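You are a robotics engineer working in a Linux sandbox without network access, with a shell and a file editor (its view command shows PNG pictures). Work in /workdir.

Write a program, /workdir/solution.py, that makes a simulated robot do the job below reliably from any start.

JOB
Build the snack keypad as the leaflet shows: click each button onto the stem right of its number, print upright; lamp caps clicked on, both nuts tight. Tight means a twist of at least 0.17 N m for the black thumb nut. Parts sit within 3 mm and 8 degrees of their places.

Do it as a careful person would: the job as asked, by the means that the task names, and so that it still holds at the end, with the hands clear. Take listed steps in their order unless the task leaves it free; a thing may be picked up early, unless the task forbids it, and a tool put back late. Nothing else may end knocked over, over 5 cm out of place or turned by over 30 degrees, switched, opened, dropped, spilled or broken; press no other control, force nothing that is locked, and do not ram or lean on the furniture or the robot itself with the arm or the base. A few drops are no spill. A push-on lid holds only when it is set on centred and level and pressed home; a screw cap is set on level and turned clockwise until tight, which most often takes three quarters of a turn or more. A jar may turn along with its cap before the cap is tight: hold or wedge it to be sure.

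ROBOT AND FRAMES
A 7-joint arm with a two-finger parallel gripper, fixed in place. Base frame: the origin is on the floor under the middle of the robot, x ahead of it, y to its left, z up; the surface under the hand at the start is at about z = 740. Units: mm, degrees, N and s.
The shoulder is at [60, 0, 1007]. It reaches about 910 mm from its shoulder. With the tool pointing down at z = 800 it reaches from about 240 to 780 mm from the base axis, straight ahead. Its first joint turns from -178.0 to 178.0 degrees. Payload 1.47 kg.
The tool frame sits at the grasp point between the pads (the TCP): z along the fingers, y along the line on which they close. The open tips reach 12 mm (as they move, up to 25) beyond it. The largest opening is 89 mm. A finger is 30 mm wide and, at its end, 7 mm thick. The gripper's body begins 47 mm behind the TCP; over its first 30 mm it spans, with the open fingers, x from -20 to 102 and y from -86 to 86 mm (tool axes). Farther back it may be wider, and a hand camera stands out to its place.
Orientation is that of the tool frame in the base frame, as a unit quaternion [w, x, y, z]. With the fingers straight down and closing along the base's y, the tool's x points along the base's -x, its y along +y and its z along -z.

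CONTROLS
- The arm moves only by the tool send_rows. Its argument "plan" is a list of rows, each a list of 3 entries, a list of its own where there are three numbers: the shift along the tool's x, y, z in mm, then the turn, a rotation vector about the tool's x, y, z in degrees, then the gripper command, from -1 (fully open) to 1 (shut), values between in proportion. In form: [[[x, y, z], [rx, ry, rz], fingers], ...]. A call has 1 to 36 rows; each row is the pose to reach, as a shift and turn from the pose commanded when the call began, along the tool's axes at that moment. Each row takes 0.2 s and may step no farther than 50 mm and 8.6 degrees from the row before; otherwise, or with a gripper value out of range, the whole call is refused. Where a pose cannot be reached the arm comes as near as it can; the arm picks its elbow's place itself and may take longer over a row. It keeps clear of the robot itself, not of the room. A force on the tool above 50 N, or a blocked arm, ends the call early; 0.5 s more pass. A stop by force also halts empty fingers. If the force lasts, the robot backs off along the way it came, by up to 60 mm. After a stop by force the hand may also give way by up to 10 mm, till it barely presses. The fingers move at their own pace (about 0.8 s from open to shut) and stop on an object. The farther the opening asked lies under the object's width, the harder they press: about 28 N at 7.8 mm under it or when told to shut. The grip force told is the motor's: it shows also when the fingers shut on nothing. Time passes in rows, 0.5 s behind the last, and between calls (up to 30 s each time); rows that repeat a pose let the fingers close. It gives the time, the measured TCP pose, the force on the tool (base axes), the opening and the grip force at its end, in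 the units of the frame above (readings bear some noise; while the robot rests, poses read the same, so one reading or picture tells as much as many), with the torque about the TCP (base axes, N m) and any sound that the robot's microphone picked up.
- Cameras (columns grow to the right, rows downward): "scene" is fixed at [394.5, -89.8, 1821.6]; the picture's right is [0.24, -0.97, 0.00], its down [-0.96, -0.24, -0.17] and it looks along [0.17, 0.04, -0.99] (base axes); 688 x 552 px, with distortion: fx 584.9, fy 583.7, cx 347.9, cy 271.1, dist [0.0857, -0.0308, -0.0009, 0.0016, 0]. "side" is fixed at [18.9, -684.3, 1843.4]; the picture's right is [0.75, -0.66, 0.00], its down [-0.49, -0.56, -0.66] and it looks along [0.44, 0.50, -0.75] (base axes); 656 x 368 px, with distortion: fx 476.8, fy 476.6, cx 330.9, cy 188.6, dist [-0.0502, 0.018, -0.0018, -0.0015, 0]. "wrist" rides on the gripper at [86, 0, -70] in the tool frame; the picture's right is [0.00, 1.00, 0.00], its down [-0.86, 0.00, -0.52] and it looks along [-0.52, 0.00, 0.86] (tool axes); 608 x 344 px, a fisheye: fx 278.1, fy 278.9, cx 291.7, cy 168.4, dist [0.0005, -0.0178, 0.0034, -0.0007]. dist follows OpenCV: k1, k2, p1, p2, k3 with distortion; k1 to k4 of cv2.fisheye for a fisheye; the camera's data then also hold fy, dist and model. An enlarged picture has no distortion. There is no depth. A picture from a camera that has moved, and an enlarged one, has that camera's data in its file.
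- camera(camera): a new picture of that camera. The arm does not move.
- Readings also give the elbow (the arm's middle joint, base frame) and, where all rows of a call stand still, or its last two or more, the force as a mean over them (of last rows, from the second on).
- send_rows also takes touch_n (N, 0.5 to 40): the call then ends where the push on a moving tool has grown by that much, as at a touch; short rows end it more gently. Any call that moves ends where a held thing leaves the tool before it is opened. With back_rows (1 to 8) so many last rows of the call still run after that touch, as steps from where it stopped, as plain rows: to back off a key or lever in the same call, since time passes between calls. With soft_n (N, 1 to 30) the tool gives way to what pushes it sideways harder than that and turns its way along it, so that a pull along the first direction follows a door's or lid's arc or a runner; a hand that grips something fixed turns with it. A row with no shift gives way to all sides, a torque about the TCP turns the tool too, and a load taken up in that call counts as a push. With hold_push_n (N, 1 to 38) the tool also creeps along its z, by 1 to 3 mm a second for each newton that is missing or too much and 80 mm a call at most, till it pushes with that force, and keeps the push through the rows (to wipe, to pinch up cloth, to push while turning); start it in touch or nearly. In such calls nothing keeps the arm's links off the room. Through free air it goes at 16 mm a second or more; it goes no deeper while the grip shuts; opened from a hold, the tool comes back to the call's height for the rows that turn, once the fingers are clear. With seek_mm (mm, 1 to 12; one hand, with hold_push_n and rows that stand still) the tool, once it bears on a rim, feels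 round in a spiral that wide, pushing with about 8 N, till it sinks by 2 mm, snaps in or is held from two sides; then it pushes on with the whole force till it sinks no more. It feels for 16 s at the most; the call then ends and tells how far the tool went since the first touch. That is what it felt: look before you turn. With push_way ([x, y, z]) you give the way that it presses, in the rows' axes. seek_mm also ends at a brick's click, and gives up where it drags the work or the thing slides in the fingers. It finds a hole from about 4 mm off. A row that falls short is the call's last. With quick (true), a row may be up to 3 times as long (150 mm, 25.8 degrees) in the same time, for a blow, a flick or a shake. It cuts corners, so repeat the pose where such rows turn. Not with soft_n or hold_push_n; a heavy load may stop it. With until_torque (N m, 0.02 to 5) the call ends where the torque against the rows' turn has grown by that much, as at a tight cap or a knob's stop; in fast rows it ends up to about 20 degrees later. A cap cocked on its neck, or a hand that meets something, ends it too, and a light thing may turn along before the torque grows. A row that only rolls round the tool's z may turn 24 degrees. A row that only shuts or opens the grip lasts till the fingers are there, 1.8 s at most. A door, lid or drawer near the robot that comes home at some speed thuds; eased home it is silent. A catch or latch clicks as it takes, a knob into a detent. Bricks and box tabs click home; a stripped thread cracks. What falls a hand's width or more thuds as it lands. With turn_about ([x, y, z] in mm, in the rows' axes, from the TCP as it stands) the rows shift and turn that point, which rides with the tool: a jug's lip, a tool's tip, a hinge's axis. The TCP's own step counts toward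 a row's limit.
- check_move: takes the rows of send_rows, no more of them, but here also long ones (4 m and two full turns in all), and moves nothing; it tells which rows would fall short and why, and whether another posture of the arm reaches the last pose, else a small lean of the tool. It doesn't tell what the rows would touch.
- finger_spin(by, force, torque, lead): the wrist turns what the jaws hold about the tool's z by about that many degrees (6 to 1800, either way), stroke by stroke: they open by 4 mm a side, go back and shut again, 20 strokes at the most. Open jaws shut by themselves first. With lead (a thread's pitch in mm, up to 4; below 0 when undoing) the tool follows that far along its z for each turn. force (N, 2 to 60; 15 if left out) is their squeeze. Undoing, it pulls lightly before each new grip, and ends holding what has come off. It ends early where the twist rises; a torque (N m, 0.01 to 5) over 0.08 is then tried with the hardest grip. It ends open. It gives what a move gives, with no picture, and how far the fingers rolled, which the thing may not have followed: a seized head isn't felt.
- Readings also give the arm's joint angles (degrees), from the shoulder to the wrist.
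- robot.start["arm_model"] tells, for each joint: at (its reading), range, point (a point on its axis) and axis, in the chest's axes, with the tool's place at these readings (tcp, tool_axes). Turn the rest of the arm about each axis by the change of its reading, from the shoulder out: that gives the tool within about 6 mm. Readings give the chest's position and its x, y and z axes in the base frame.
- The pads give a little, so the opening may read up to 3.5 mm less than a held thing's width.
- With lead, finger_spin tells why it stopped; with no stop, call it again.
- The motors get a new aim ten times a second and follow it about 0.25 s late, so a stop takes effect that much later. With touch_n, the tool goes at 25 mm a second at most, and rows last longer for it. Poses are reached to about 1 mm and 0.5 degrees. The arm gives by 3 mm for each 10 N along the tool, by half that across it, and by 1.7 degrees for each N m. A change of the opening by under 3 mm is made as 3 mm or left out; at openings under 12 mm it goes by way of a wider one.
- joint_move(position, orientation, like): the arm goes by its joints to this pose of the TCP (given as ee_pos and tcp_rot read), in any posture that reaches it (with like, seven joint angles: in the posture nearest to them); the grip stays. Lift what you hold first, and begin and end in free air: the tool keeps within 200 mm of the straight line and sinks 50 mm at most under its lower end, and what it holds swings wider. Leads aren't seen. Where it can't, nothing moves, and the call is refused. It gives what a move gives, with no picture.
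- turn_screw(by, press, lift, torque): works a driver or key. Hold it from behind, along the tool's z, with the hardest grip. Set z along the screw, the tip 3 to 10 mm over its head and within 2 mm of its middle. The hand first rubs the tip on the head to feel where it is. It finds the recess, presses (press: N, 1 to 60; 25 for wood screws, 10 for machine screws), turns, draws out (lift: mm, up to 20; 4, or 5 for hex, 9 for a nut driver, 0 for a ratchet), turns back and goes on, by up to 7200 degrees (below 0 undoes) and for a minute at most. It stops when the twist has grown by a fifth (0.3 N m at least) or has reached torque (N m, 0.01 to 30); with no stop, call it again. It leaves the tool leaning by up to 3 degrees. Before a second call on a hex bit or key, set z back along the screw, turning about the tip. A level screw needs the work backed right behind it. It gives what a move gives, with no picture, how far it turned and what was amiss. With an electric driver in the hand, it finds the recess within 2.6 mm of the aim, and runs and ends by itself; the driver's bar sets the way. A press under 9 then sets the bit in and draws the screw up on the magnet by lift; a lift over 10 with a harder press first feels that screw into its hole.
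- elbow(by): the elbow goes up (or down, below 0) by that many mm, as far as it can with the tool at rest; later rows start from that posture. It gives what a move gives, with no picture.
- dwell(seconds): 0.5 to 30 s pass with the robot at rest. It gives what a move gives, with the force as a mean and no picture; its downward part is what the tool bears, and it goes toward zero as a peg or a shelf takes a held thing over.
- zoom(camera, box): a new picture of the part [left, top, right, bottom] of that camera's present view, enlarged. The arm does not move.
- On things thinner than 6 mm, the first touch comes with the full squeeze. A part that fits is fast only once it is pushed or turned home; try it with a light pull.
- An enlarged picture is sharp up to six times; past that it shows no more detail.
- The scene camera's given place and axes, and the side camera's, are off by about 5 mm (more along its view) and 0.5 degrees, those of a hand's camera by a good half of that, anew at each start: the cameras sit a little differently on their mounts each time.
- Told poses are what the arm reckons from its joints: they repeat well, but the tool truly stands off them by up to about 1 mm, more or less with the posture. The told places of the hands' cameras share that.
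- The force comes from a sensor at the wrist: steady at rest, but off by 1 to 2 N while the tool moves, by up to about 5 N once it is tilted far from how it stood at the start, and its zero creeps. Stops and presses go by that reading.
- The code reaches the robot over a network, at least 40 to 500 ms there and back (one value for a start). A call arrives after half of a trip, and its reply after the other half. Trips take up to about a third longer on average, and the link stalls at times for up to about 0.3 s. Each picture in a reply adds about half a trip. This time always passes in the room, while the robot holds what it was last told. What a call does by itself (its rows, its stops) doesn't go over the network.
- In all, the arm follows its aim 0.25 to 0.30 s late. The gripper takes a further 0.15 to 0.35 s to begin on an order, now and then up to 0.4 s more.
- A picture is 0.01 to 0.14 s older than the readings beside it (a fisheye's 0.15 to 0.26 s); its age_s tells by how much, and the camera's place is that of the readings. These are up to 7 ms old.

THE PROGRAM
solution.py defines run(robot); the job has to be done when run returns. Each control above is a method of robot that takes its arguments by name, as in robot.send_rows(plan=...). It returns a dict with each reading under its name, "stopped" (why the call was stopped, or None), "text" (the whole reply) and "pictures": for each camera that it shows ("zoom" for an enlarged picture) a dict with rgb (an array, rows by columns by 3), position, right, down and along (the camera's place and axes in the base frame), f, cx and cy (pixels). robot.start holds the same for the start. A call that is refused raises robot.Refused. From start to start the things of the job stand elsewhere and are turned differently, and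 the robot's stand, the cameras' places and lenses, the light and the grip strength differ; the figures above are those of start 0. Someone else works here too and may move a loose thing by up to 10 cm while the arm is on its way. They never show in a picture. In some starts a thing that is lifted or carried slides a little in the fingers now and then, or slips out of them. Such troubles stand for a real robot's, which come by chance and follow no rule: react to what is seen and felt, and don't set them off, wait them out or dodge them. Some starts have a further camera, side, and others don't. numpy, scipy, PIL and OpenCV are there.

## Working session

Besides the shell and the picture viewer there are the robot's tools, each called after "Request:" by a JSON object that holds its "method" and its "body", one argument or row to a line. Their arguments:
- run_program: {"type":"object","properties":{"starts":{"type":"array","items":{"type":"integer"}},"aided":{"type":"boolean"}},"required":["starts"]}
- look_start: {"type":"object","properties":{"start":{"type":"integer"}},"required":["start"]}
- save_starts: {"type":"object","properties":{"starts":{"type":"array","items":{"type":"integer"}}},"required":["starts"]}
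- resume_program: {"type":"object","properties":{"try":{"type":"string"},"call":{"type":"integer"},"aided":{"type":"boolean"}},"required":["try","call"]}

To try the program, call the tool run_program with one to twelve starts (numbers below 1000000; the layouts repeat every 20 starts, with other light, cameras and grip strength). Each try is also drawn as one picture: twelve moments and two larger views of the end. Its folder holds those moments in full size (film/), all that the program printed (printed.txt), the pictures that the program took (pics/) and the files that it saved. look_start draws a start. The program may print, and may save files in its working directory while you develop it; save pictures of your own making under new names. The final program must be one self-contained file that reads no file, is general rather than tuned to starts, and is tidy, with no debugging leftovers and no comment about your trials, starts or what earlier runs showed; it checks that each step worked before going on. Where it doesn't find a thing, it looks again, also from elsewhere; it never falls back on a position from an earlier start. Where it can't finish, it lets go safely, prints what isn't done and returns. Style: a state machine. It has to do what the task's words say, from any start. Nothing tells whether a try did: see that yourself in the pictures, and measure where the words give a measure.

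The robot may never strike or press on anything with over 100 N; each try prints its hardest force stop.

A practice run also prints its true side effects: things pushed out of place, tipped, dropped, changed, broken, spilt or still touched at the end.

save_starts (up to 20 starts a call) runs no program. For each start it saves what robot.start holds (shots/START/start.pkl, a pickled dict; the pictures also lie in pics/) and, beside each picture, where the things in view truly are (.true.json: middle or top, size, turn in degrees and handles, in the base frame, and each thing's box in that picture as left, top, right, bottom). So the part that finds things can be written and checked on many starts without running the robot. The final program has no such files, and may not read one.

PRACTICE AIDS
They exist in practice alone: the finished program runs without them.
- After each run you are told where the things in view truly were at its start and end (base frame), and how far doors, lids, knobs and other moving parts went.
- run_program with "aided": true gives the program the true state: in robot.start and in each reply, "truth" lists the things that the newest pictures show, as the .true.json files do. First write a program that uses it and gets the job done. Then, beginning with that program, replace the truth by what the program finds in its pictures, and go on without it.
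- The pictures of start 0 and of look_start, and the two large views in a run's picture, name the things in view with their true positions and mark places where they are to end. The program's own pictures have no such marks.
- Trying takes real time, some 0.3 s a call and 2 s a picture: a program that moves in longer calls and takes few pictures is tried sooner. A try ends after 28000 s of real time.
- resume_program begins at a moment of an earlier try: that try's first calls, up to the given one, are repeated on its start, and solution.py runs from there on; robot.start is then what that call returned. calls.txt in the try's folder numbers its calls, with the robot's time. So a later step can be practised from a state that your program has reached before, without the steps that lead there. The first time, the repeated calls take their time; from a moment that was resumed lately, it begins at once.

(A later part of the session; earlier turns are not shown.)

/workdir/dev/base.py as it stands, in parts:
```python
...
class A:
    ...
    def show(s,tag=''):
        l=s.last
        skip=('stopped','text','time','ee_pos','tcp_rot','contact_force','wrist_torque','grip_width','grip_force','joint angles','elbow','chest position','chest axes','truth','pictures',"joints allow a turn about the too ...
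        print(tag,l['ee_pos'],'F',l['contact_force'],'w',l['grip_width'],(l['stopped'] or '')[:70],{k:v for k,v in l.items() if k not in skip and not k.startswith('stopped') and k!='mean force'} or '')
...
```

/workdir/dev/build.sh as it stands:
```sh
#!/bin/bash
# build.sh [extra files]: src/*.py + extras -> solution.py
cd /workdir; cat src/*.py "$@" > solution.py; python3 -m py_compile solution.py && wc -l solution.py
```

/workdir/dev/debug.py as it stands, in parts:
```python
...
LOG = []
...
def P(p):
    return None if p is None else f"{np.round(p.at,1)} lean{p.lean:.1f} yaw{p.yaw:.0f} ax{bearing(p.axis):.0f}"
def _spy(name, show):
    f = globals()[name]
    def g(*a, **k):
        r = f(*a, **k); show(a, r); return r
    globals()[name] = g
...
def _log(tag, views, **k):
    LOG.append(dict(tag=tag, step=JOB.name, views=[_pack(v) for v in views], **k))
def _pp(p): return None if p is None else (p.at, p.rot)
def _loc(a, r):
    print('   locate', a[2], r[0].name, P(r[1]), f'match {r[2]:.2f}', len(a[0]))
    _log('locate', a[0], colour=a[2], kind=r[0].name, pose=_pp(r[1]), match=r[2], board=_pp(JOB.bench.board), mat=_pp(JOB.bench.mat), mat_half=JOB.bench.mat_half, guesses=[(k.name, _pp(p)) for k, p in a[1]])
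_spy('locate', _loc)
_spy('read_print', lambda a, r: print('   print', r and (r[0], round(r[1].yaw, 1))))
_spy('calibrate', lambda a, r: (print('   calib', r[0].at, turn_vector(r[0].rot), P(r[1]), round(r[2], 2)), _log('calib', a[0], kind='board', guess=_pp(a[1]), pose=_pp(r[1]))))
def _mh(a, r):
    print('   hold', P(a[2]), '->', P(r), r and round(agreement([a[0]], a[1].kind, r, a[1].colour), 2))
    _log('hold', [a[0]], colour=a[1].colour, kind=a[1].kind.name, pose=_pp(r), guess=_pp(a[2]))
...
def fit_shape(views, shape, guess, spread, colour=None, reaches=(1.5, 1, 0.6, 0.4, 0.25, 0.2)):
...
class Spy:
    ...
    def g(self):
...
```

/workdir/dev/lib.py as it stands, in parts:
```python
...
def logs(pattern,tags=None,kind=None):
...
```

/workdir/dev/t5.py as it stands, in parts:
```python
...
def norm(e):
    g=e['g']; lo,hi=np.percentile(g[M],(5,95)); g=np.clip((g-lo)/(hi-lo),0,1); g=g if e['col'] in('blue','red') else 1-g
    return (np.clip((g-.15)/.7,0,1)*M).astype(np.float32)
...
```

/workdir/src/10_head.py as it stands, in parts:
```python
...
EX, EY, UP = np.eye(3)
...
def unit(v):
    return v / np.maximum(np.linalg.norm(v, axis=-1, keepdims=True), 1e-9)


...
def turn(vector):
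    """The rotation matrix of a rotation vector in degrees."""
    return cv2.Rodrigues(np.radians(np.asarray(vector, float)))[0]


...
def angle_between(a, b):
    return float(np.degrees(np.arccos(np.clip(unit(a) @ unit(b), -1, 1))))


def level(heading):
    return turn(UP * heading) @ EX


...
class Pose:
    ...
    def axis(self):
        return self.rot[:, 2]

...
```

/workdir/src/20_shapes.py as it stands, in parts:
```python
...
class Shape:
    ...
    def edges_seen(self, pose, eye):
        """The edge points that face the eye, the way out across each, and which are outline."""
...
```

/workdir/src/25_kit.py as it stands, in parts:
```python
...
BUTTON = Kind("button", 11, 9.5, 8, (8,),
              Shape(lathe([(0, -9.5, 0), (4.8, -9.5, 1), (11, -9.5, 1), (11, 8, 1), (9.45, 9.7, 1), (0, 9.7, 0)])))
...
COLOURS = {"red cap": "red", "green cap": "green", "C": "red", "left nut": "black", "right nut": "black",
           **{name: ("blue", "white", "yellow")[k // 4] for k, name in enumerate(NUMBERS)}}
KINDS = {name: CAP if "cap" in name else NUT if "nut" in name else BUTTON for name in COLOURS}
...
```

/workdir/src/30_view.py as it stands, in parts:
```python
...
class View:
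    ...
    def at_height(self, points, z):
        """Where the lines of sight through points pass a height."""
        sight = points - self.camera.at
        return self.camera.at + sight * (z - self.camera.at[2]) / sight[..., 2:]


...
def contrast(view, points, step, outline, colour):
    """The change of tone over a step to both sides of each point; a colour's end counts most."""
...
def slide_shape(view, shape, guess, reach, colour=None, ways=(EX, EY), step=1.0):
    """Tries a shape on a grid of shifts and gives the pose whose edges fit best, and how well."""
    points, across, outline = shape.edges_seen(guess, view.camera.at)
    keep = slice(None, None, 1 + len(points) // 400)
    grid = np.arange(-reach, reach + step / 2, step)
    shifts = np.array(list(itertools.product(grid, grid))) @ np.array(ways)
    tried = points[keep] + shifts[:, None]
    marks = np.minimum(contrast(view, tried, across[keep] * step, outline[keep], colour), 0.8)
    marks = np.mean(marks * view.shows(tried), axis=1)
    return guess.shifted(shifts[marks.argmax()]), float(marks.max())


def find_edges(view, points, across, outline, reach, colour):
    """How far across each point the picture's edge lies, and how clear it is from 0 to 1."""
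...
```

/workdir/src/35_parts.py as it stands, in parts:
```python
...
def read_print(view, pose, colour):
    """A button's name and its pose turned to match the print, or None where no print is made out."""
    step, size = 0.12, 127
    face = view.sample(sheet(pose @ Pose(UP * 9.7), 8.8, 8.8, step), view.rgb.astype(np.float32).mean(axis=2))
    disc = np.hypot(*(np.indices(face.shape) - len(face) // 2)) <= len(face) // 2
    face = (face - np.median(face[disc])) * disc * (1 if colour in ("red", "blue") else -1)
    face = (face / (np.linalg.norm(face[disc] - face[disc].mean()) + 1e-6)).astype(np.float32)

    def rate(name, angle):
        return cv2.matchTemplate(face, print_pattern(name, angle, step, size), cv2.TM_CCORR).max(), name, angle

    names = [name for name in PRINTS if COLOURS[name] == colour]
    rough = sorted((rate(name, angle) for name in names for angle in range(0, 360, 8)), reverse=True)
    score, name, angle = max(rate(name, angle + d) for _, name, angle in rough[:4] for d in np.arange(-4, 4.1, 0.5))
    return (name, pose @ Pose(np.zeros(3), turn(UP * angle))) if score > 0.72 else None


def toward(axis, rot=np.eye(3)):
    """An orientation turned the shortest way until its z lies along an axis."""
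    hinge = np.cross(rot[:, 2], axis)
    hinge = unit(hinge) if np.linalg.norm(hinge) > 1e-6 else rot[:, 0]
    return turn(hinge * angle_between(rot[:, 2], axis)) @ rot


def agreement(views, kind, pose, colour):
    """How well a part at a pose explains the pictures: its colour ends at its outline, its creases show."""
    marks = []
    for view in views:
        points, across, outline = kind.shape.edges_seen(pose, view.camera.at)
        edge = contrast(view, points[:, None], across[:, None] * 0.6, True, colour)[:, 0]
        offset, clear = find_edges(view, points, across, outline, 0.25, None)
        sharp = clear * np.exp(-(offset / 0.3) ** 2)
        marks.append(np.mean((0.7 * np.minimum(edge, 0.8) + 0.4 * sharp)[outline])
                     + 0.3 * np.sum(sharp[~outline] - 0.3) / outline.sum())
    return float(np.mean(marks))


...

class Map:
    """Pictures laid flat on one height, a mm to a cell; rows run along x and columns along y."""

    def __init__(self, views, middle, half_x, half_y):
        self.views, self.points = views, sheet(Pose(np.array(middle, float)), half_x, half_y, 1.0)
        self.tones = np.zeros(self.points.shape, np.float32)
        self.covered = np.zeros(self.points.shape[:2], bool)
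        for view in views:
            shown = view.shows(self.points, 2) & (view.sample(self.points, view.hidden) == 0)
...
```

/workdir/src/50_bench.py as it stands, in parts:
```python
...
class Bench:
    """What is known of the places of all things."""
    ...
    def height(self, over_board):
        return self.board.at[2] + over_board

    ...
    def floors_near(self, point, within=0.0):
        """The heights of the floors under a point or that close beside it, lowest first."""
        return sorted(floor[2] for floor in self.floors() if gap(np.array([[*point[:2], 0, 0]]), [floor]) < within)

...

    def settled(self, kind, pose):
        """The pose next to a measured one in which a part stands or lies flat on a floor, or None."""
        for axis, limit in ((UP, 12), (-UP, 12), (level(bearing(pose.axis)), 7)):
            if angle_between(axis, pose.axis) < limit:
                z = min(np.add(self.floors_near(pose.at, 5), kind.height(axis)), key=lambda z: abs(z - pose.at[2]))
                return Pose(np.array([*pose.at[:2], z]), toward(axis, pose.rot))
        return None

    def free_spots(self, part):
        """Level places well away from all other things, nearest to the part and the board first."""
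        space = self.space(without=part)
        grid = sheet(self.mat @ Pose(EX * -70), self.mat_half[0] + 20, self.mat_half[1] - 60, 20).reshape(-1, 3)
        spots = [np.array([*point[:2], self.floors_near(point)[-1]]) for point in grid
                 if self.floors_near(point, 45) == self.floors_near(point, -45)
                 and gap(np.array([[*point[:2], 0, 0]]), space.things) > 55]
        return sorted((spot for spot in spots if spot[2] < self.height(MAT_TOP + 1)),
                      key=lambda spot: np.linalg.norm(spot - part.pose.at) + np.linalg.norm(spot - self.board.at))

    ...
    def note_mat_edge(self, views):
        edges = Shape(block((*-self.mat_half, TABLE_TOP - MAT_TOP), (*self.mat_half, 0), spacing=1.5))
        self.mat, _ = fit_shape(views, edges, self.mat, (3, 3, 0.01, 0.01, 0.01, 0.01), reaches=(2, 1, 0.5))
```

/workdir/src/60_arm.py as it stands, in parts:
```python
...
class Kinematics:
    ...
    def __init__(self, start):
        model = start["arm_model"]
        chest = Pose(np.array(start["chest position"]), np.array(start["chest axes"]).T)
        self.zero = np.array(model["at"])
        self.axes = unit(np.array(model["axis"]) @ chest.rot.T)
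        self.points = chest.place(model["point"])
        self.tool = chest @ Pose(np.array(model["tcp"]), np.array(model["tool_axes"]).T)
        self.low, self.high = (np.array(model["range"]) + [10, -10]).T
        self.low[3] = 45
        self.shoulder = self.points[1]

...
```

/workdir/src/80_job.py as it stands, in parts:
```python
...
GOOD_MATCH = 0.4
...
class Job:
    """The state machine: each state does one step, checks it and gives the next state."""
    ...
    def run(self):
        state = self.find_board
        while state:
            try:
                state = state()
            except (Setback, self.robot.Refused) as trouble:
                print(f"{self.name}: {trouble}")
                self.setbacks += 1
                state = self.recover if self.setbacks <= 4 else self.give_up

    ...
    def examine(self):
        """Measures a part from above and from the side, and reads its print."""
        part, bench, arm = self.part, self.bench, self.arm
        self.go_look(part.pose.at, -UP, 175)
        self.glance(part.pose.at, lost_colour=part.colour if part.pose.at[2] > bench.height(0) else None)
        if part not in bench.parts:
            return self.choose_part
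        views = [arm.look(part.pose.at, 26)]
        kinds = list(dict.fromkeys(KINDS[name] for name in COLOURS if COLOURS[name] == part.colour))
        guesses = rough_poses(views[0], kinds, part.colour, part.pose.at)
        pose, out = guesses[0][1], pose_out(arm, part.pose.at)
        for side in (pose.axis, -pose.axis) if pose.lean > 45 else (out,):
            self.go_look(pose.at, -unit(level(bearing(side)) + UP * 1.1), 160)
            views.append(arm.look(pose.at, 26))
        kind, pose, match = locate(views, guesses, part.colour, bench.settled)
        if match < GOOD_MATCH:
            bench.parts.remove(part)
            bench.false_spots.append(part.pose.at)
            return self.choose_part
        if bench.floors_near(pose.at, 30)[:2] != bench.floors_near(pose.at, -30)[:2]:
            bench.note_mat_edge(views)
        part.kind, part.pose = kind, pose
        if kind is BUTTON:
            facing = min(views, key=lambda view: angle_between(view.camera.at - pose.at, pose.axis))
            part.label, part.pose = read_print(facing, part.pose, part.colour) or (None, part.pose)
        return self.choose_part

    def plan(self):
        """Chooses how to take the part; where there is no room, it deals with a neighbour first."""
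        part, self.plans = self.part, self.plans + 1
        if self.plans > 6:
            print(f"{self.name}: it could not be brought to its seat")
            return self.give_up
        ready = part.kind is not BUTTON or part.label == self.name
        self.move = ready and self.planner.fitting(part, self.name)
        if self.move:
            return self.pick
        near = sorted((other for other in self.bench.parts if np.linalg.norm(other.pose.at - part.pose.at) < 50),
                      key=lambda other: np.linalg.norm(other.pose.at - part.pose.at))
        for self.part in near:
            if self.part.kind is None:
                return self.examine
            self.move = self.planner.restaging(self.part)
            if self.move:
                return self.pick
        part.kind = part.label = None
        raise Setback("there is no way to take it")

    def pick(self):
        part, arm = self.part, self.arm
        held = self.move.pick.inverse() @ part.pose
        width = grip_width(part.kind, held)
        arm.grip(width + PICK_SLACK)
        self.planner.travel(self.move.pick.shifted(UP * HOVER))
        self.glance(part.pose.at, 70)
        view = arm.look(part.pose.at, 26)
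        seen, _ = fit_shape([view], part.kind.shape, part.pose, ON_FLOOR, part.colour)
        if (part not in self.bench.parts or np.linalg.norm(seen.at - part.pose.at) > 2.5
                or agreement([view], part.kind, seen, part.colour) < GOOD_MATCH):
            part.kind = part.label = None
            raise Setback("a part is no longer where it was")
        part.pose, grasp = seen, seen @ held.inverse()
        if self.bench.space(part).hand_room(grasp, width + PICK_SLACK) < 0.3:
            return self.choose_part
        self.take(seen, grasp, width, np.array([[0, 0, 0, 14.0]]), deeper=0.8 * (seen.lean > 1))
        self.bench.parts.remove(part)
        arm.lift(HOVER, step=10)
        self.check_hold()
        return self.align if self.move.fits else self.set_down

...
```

```bash
cd /workdir; python3 - <<'EOF'
import re
def sub(f,a,b,n=1):
    s=open(f).read(); assert s.count(a)>=1,(f,a); open(f,'w').write(s.replace(a,b) if n==0 else s.replace(a,b,n))
def between(f,a,b,new):
    s=open(f).read(); i=s.index(a); j=s.index(b,i); open(f,'w').write(s[:i]+new+s[j:])
open('dev/ed.py','w').write('''def sub(f,a,b,n=1):
    f='/workdir/'+f; s=open(f).read(); assert s.count(a)>=1,(f,a); open(f,'w').write(s.replace(a,b) if n==0 else s.replace(a,b,n))
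def between(f,a,b,new):
    f='/workdir/'+f; s=open(f).read(); i=s.index(a); j=s.index(b,i) if b else len(s); open(f,'w').write(s[:i]+new+s[j:])
''')
sub('src/30_view.py','''    keep = slice(None, None, 1 + len(points) // 400)
''','''    keep = np.flatnonzero(outline | (colour is None))
    keep = keep[::1 + len(keep) // 400]
''')
between('src/35_parts.py','def agreement(','class Map:','''def agreement(view, kind, pose, colour):
    """How well a part at a pose explains a picture: its colour ends at its outline, its creases show."""
    points, across, outline = kind.shape.edges_seen(pose, view.camera.at)
    edge = contrast(view, points[:, None], across[:, None] * 0.6, True, colour)[:, 0]
    offset, clear = find_edges(view, points, across, outline, 0.25, None)
    sharp = clear * np.exp(-(offset / 0.3) ** 2)
    return float(np.mean((0.7 * np.minimum(edge, 0.8) + 0.4 * sharp)[outline])
                 + 0.3 * np.sum(sharp[~outline] - 0.3) / outline.sum())


def rough_poses(view, kinds, colour, near):
    """The likeliest ways in which a part stands, lies or leans near a point, judged from above."""
    families = [[UP], [level(a) * 0.45 + UP for a in range(0, 360, 45)],
                *[[level(a + b + c) for b in (0, 15, 30) for c in (0, 180)] for a in (0, 45, 90, 135)]]
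    guesses = []
    for kind, axes in itertools.product(kinds, families):
        tried = [slide_shape(view, kind.shape, Pose(near, toward(axis)), 8, colour) for axis in axes]
        guesses.append((kind, *max(tried, key=lambda t: t[1])))
    return [guess[:2] for guess in sorted(guesses, key=lambda g: -g[2])[:4]]


def resting_poses(views, kind, guess, colour, floors):
    """Fits of a guess to the views: flat on each floor, and leaning freely. The first view is from above."""
    above, shape = views[0], kind.shape
    if abs(guess.lean - 90) < 1 or abs(guess.axis[2]) > 0.99:
        for floor in floors:
            z = floor + kind.height(guess.axis)
            pose, _ = fit_shape([above], shape, Pose(above.at_height(guess.at, z), guess.rot),
                                (2, 2, 0.01, 0.01, 0.01, 10), colour, (1, 0.6, 0.4))
            pose, _ = fit_shape(views, shape, pose, (1.5, 1.5, 0.25, 0.01, 0.01, 3), colour, (0.8, 0.5, 0.3))
            yield Pose(np.r_[pose.at[:2], z], pose.rot), pose, 0.0
    pose, _ = fit_shape([above], shape, guess, (2, 2, 0.5, 5, 5, 8), colour, (1, 0.6, 0.4))
    ways = unit(pose.at - above.camera.at) * 1.5, unit(np.cross(pose.at - views[1].camera.at, UP)) / 5
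    pose, _ = slide_shape(views[1], shape, pose, 8, colour, ways)
    pose, _ = fit_shape(views, shape, pose, (2, 2, 3, 8, 8, 8), colour)
    if pose.at[2] - kind.height(pose.axis) > min(floors) - 2:
        yield pose, pose, 0.2 if min(pose.lean, abs(pose.lean - 90)) < 8 else 0.08


def locate(views, guesses, colour, floors):
    """The kind, label and pose of the part that fits the views best, and its agreement with the worst view."""
    found = []
    for (kind, guess), flip in itertools.product(guesses, (0, 180)):
        for pose, fit, doubt in resting_poses(views, kind, guess @ Pose(np.zeros(3), turn(EX * flip)), colour, floors):
            marks = [agreement(view, kind, fit, colour) for view in views]
            found.append((np.mean(marks) - doubt - 0.15 * (pose.lean > 150), kind, pose, min(marks)))
    found.sort(key=lambda f: -f[0])
    for merit, kind, pose, match in found[:5]:
        if kind is BUTTON and merit > found[0][0] - 0.25:
            facing = min(views, key=lambda view: angle_between(view.camera.at - pose.at, pose.axis))
            reading = angle_between(facing.camera.at - pose.at, pose.axis) < 65 and read_print(facing, pose, colour)
            if reading:
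                return kind, *reading, match
    _, kind, pose, match = found[0]
    return kind, None, pose, match


''')
between('src/50_bench.py','    def settled(','    def free_spots(','')
between('src/80_job.py','        kind, pose, match = locate(','    def plan(','''        kind, label, pose, match = locate(views, guesses, part.colour, bench.floors_near(pose.at, 14))
        if match < GOOD_MATCH:
            bench.parts.remove(part)
            bench.false_spots.append(part.pose.at)
            return self.choose_part
        if bench.floors_near(pose.at, 30)[:2] != bench.floors_near(pose.at, -30)[:2]:
            bench.note_mat_edge(views)
        part.kind, part.label, part.pose = kind, label, pose
        return self.choose_part

''')
sub('src/80_job.py','agreement([view],','agreement(view,',0)
sub('src/60_arm.py','self.low[3] = 45','self.low[[1, 3]], self.high[3] = (-45, 45), 162')
# debug
between('dev/debug.py','def _loc(',"_spy('locate'",'''def _loc(a, r):
    print('   locate', a[2], r[0].name, r[1], P(r[2]), f'match {r[3]:.2f}', len(a[0]))
    _log('locate', a[0], colour=a[2], kind=r[0].name, label=r[1], pose=_pp(r[2]), match=r[3], floors=a[3], board=_pp(JOB.bench.board), mat=_pp(JOB.bench.mat), mat_half=JOB.bench.mat_half, guesses=[(k.name, _pp(p)) for k, p in a[1]], near=JOB.part.pose.at)
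''')
sub('dev/debug.py',"_spy('read_print', lambda a, r: print('   print', r and (r[0], round(r[1].yaw, 1))))\n","")
sub('dev/debug.py','agreement([a[0]],','agreement(a[0],')
sub('dev/debug.py','agreement(views, kind','agreement(views[0], kind')
EOF
cat > dev/t16.py <<'EOF'
import sys; sys.path.insert(0,'dev')
from lib import *
L=logs('017*',['locate'])
for i,e in enumerate(L):
    t=time.time(); b=Bench(Pose(*e['board']),Pose(*e['mat']),e['mat_half'])
    near=Pose(*e['guesses'][0][1]).at
    kinds=list(dict.fromkeys(KINDS[n] for n in COLOURS if COLOURS[n]==e['colour']))
    G=rough_poses(e['views'][0],kinds,e['colour'],near)
    k,lab,p,m=locate(e['views'],G,e['colour'],b.floors_near(G[0][1].at,14))
    print(i,e['colour'],k.name,lab,np.round(p.at,1),'lean %.0f m %.2f'%(p.lean,m),'| was %.0f'%e['pose'].lean,'g0',G[0][0].name,round(G[0][1].lean),len(e['views']),'%.1fs'%(time.time()-t))
EOF
python3 dev/t16.py
```

```text
0 red cap None [585.6 203.9 756.4] lean 90 m 0.54 | was 90 g0 cap 90 3 0.8s
1 red cap None [521.8 173.3 750.6] lean 0 m 0.61 | was 0 g0 cap 0 2 0.6s
2 red cap None [525.3 168.4 750.6] lean 0 m 0.52 | was 0 g0 cap 0 2 0.6s
3 red cap None [525.1 167.9 750.6] lean 0 m 0.57 | was 0 g0 cap 0 2 0.6s
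4 red cap None [525.2 168.7 750.6] lean 0 m 0.58 | was 0 g0 cap 0 2 0.6s
5 red cap None [524.8 168.6 750.6] lean 0 m 0.58 | was 0 g0 cap 0 2 0.6s
6 red cap None [525.  167.9 750.6] lean 0 m 0.54 | was 2 g0 cap 0 2 0.6s
7 red button C [528.4  81.6 757.8] lean 0 m 0.89 | was 180 g0 button 0 2 0.8s
8 red cap None [413.5  43.7 747.8] lean 90 m 0.43 | was 33 g0 cap 24 2 0.6s
9 red cap None [412.9  43.8 747.8] lean 90 m 0.60 | was 90 g0 cap 24 2 0.6s
10 red cap None [516.2 190.1 758. ] lean 0 m 0.63 | was 0 g0 cap 0 2 0.7s
11 green cap None [404.6 118.8 747.8] lean 90 m 0.67 | was 90 g0 cap 90 3 0.5s
12 green cap None [388.3  21.7 747.8] lean 90 m 0.66 | was 90 g0 cap 24 2 0.4s
13 green cap None [404.9  32.9 750. ] lean 0 m 0.75 | was 0 g0 cap 0 2 0.4s
14 red button C [517.6 107.9 759.3] lean 90 m 0.38 | was 90 g0 button 90 3 1.0s
15 red button C [522.  110.8 757.8] lean 0 m 0.86 | was 0 g0 button 0 2 0.8s
16 red button C [524.4 108.3 757.8] lean 0 m 0.40 | was 180 g0 button 0 2 0.8s
17 red button C [517.4 109.9 759.3] lean 90 m 0.69 | was 90 g0 button 90 3 1.1s
18 red button C [523.5 111.1 757.8] lean 0 m 0.86 | was 22 g0 button 0 2 0.8s
19 red button C [523.9 110.9 757.8] lean 0 m 0.82 | was 0 g0 button 0 2 0.8s
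20 red button C [523.7 111.2 757.8] lean 0 m 0.83 | was 0 g0 button 0 2 0.8s
21 red cap None [585.9 127.5 755.5] lean 90 m 0.56 | was 90 g0 cap 90 3 0.8s
22 red cap None [576.5 176.  755.5] lean 90 m 0.43 | was 90 g0 cap 90 3 0.8s
23 red cap None [573.2 181.4 755.5] lean 90 m 0.56 | was 90 g0 cap 90 3 0.8s
24 red cap None [574.4 180.6 755.5] lean 90 m 0.68 | was 90 g0 cap 90 3 0.8s
25 red cap None [571.6 182.9 757.7] lean 0 m 0.75 | was 0 g0 cap 0 2 0.7s
26 green cap None [543.7 108.8 755.5] lean 90 m 0.41 | was 90 g0 cap 90 3 0.6s
27 green cap None [571.7 163.4 749.7] lean 0 m 0.01 | was 0 g0 cap 0 2 0.5s
28 green cap None [596.1 116.  757.7] lean 0 m 0.68 | was 0 g0 cap 0 2 0.5s
29 green cap None [573.4 158.6 757.7] lean 0 m 0.73 | was 0 g0 cap 0 2 0.5s
30 green cap None [573.4 157.4 757.7] lean 0 m 0.76 | was 0 g0 cap 0 2 0.5s
31 red button C [436.1 146.6 749.5] lean 0 m 0.92 | was 0 g0 button 0 2 0.7s
32 blue button 1 [ 680.  -245.4  757.5] lean 0 m 0.31 | was 6 g0 button 0 2 0.9s
33 blue button 1 [ 476.5 -201.5  749.5] lean 0 m 0.77 | was 0 g0 button 0 2 0.8s
34 blue button 1 [ 470.5 -218.   749.5] lean 0 m 0.72 | was 0 g0 button 0 2 0.8s
35 blue button 1 [ 466.4 -198.   749.5] lean 0 m 0.77 | was 0 g0 button 0 2 0.8s
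36 red cap None [488.9  50.2 755.8] lean 90 m 0.69 | was 90 g0 cap 24 2 0.7s
37 red cap None [423.8   4.9 750.1] lean 0 m 0.60 | was 0 g0 cap 0 2 0.6s
38 red cap None [429.4  -7.3 750.1] lean 0 m 0.60 | was 0 g0 cap 0 2 0.6s
39 green cap None [441.9 209.5 747.8] lean 90 m 0.58 | was 90 g0 cap 90 3 0.5s
40 green cap None [425.5 194.3 747.8] lean 90 m 0.62 | was 90 g0 cap 90 3 0.5s
41 green cap None [425.2 175.3 747.8] lean 90 m 0.69 | was 90 g0 cap 90 3 0.5s
42 green cap None [420.6 177.1 750.1] lean 0 m 0.75 | was 0 g0 cap 0 2 0.4s
43 red button C [490.6 106.9 757.8] lean 0 m 0.96 | was 25 g0 button 0 2 0.8s
44 red button C [490.8 106.8 757.8] lean 0 m 0.99 | was 0 g0 button 0 2 0.8s
45 blue button 1 [ 649.7 -300.9  757.8] lean 0 m 0.70 | was 180 g0 button 0 2 0.9s
46 blue button 2 [ 633.7 -471.8  757.8] lean 0 m 0.76 | was 0 g0 button 0 2 0.9s
47 blue button 3 [ 455.  -290.5  751.3] lean 90 m 0.44 | was 90 g0 button 90 3 0.9s
48 blue button 4 [ 359.3 -361.8  749.8] lean 0 m 0.71 | was 0 g0 button 0 2 0.8s
49 blue button 1 [429.6 -81.4 751.3] lean 90 m 0.61 | was 90 g0 button 90 3 0.9s
50 blue button 1 [427.1 -85.4 749.8] lean 0 m 0.70 | was 0 g0 button 0 2 0.8s
51 blue button 2 [ 548.3 -448.6  757.8] lean 0 m 0.46 | was 3 g0 button 0 2 0.9s
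52 blue button 2 [ 527.3 -426.8  759.9] lean 0 m 0.86 | was 180 g0 button 0 2 1.0s
53 blue button 2 [ 521.9 -428.8  759.3] lean 90 m 0.75 | was 90 g0 button 90 3 1.1s
54 blue button 2 [ 524.9 -427.7  759.2] lean 0 m 0.90 | was 180 g0 button 0 2 0.9s
55 blue button 2 [ 570.5 -469.7  757.8] lean 0 m 0.30 | was 6 g0 button 0 2 1.0s
56 blue button 2 [ 527.4 -427.6  757.8] lean 0 m 0.79 | was 0 g0 button 0 2 0.9s
```

```bash
cd /workdir; python3 - <<'EOF'
import sys; sys.path.insert(0,'dev')
from ed import *
between('src/35_parts.py','def resting_poses(','class Map:','''def nudged(view, kind, pose, colour, reach=2.5):
    """A part's pose shifted a little along the floor to where a picture shows it, and its agreement there."""
    seen, _ = slide_shape(view, kind.shape, pose, reach, colour, step=0.5)
    seen, _ = fit_shape([view], kind.shape, seen, (1, 1, 0.01, 0.01, 0.01, 3), colour, (0.6, 0.4, 0.25))
    return seen, agreement(view, kind, seen, colour)


def resting_poses(views, kind, guess, colour, floors):
    """A guess fitted flat on each floor, and leaning freely, each with the doubt that attaches to it."""
    above, shape = views[0], kind.shape
    if abs(guess.lean - 90) < 1 or abs(guess.axis[2]) > 0.99:
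        for floor in floors:
            flat = Pose(above.at_height(guess.at, floor + kind.height(guess.axis)), guess.rot)
            yield fit_shape([above], shape, flat, (2, 2, 0.01, 0.01, 0.01, 10), colour)[0], 0.0
    pose, _ = fit_shape([above], shape, guess, (2, 2, 0.5, 5, 5, 8), colour, (1, 0.6, 0.4))
    ways = unit(pose.at - above.camera.at) * 1.5, unit(np.cross(pose.at - views[1].camera.at, UP)) / 5
    pose, _ = slide_shape(views[1], shape, pose, 8, colour, ways)
    pose, _ = fit_shape(views, shape, pose, (2, 2, 3, 8, 8, 8), colour)
    if pose.at[2] - kind.height(pose.axis) > min(floors) - 2:
        yield pose, 0.25 if min(pose.lean, abs(pose.lean - 90)) < 8 else 0.08


def locate(views, guesses, colour, floors):
    """The kind, label and pose of the part that fits the views best, and its agreement with the worst one.

    The first view is from above. A print that can be read tells which end of a button is its top.
    """
    found = []
    for (kind, guess), flip in itertools.product(guesses, (0, 180)):
        for pose, doubt in resting_poses(views, kind, guess @ Pose(np.zeros(3), turn(EX * flip)), colour, floors):
            seen, marks = zip(*[nudged(view, kind, pose, colour) for view in views])
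            doubt += 0.15 * (pose.lean > 150) + 0.02 * max(np.sum((s.at - pose.at) ** 2) for s in seen)
            found.append((np.mean(marks) - doubt, kind, pose, seen, min(marks)))
    found.sort(key=lambda f: -f[0])
    for merit, kind, pose, seen, match in found[:5]:
        slant, k = min((angle_between(view.camera.at - pose.at, pose.axis), k) for k, view in enumerate(views))
        if kind is BUTTON and slant < 65 and merit > found[0][0] - 0.25:
            label, turned = read_print(views[k], seen[k], colour)
            if label:
                return kind, label, Pose(pose.at, toward(pose.axis, turned.rot)), match
    _, kind, pose, _, match = found[0]
    return kind, None, pose, match


''')
sub('src/35_parts.py','''"""A button's name and its pose turned to match the print, or None where no print is made out."""''','''"""A button's name and its pose turned to match the print; no name where no print is made out."""''')
sub('src/35_parts.py','if score > 0.72 else None','if score > 0.72 else (None, pose)')
EOF
python3 dev/t16.py | awk '{print}' | cut -c1-90 | egrep '^(8|14|16|22|26|27|32|45|47|51|52|54|55) '; cat > dev/survey.py <<'EOF'
def _all(self):
    todo=[p for p in self.bench.parts if p.kind is None]
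    if not todo:
        T=self.robot.start.get('truth'); LOG.append(dict(tag='truth',kind='truth',views=[],truth=json.loads(json.dumps(T,default=str))))
        print('PARTS',[(p.label or p.colour+p.kind.name, round(p.pose.lean)) for p in self.bench.parts]); return None
    self.part=min(todo,key=lambda p:np.linalg.norm(p.pose.at-self.arm.pose.at)); return self.examine
import json
Job.choose_part=_all
EOF
sed -i 's/self.setbacks <= 4/self.setbacks <= 6/' src/80_job.py; bash dev/build.sh dev/debug.py dev/survey.py
```

```text
8 red cap None [413.5  43.2 747.8] lean 90 m 0.71 | was 33 g0 cap 24 2 0.8s
14 red button C [517.8 107.6 759.3] lean 90 m 0.93 | was 90 g0 button 90 3 1.3s
16 red button C [524.9 107.6 757.8] lean 0 m 1.02 | was 180 g0 button 0 2 1.0s
22 red cap None [576.4 176.4 755.5] lean 90 m 0.71 | was 90 g0 cap 90 3 1.1s
26 green cap None [543.7 108.7 755.5] lean 90 m 0.77 | was 90 g0 cap 90 3 0.9s
27 green cap None [571.8 163.4 749.7] lean 0 m 0.01 | was 0 g0 cap 0 2 0.7s
32 blue button 1 [ 680.4 -244.2  757.5] lean 0 m 0.95 | was 6 g0 button 0 2 1.1s
45 blue button 1 [ 649.3 -300.7  757.8] lean 0 m 0.97 | was 180 g0 button 0 2 1.1s
47 blue button 3 [ 455.1 -290.4  751.3] lean 90 m 0.75 | was 90 g0 button 90 3 1.1s
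51 blue button 2 [ 548.4 -447.9  757.8] lean 0 m 0.94 | was 3 g0 button 0 2 1.1s
52 blue button 2 [ 527.3 -426.7  757.8] lean 0 m 0.92 | was 180 g0 button 0 2 1.2s
54 blue button 2 [ 524.9 -427.6  757.8] lean 0 m 0.92 | was 180 g0 button 0 2 1.1s
55 blue button 2 [ 570.5 -468.3  757.8] lean 0 m 0.94 | was 6 g0 button 0 2 1.1s
1674 solution.py
```

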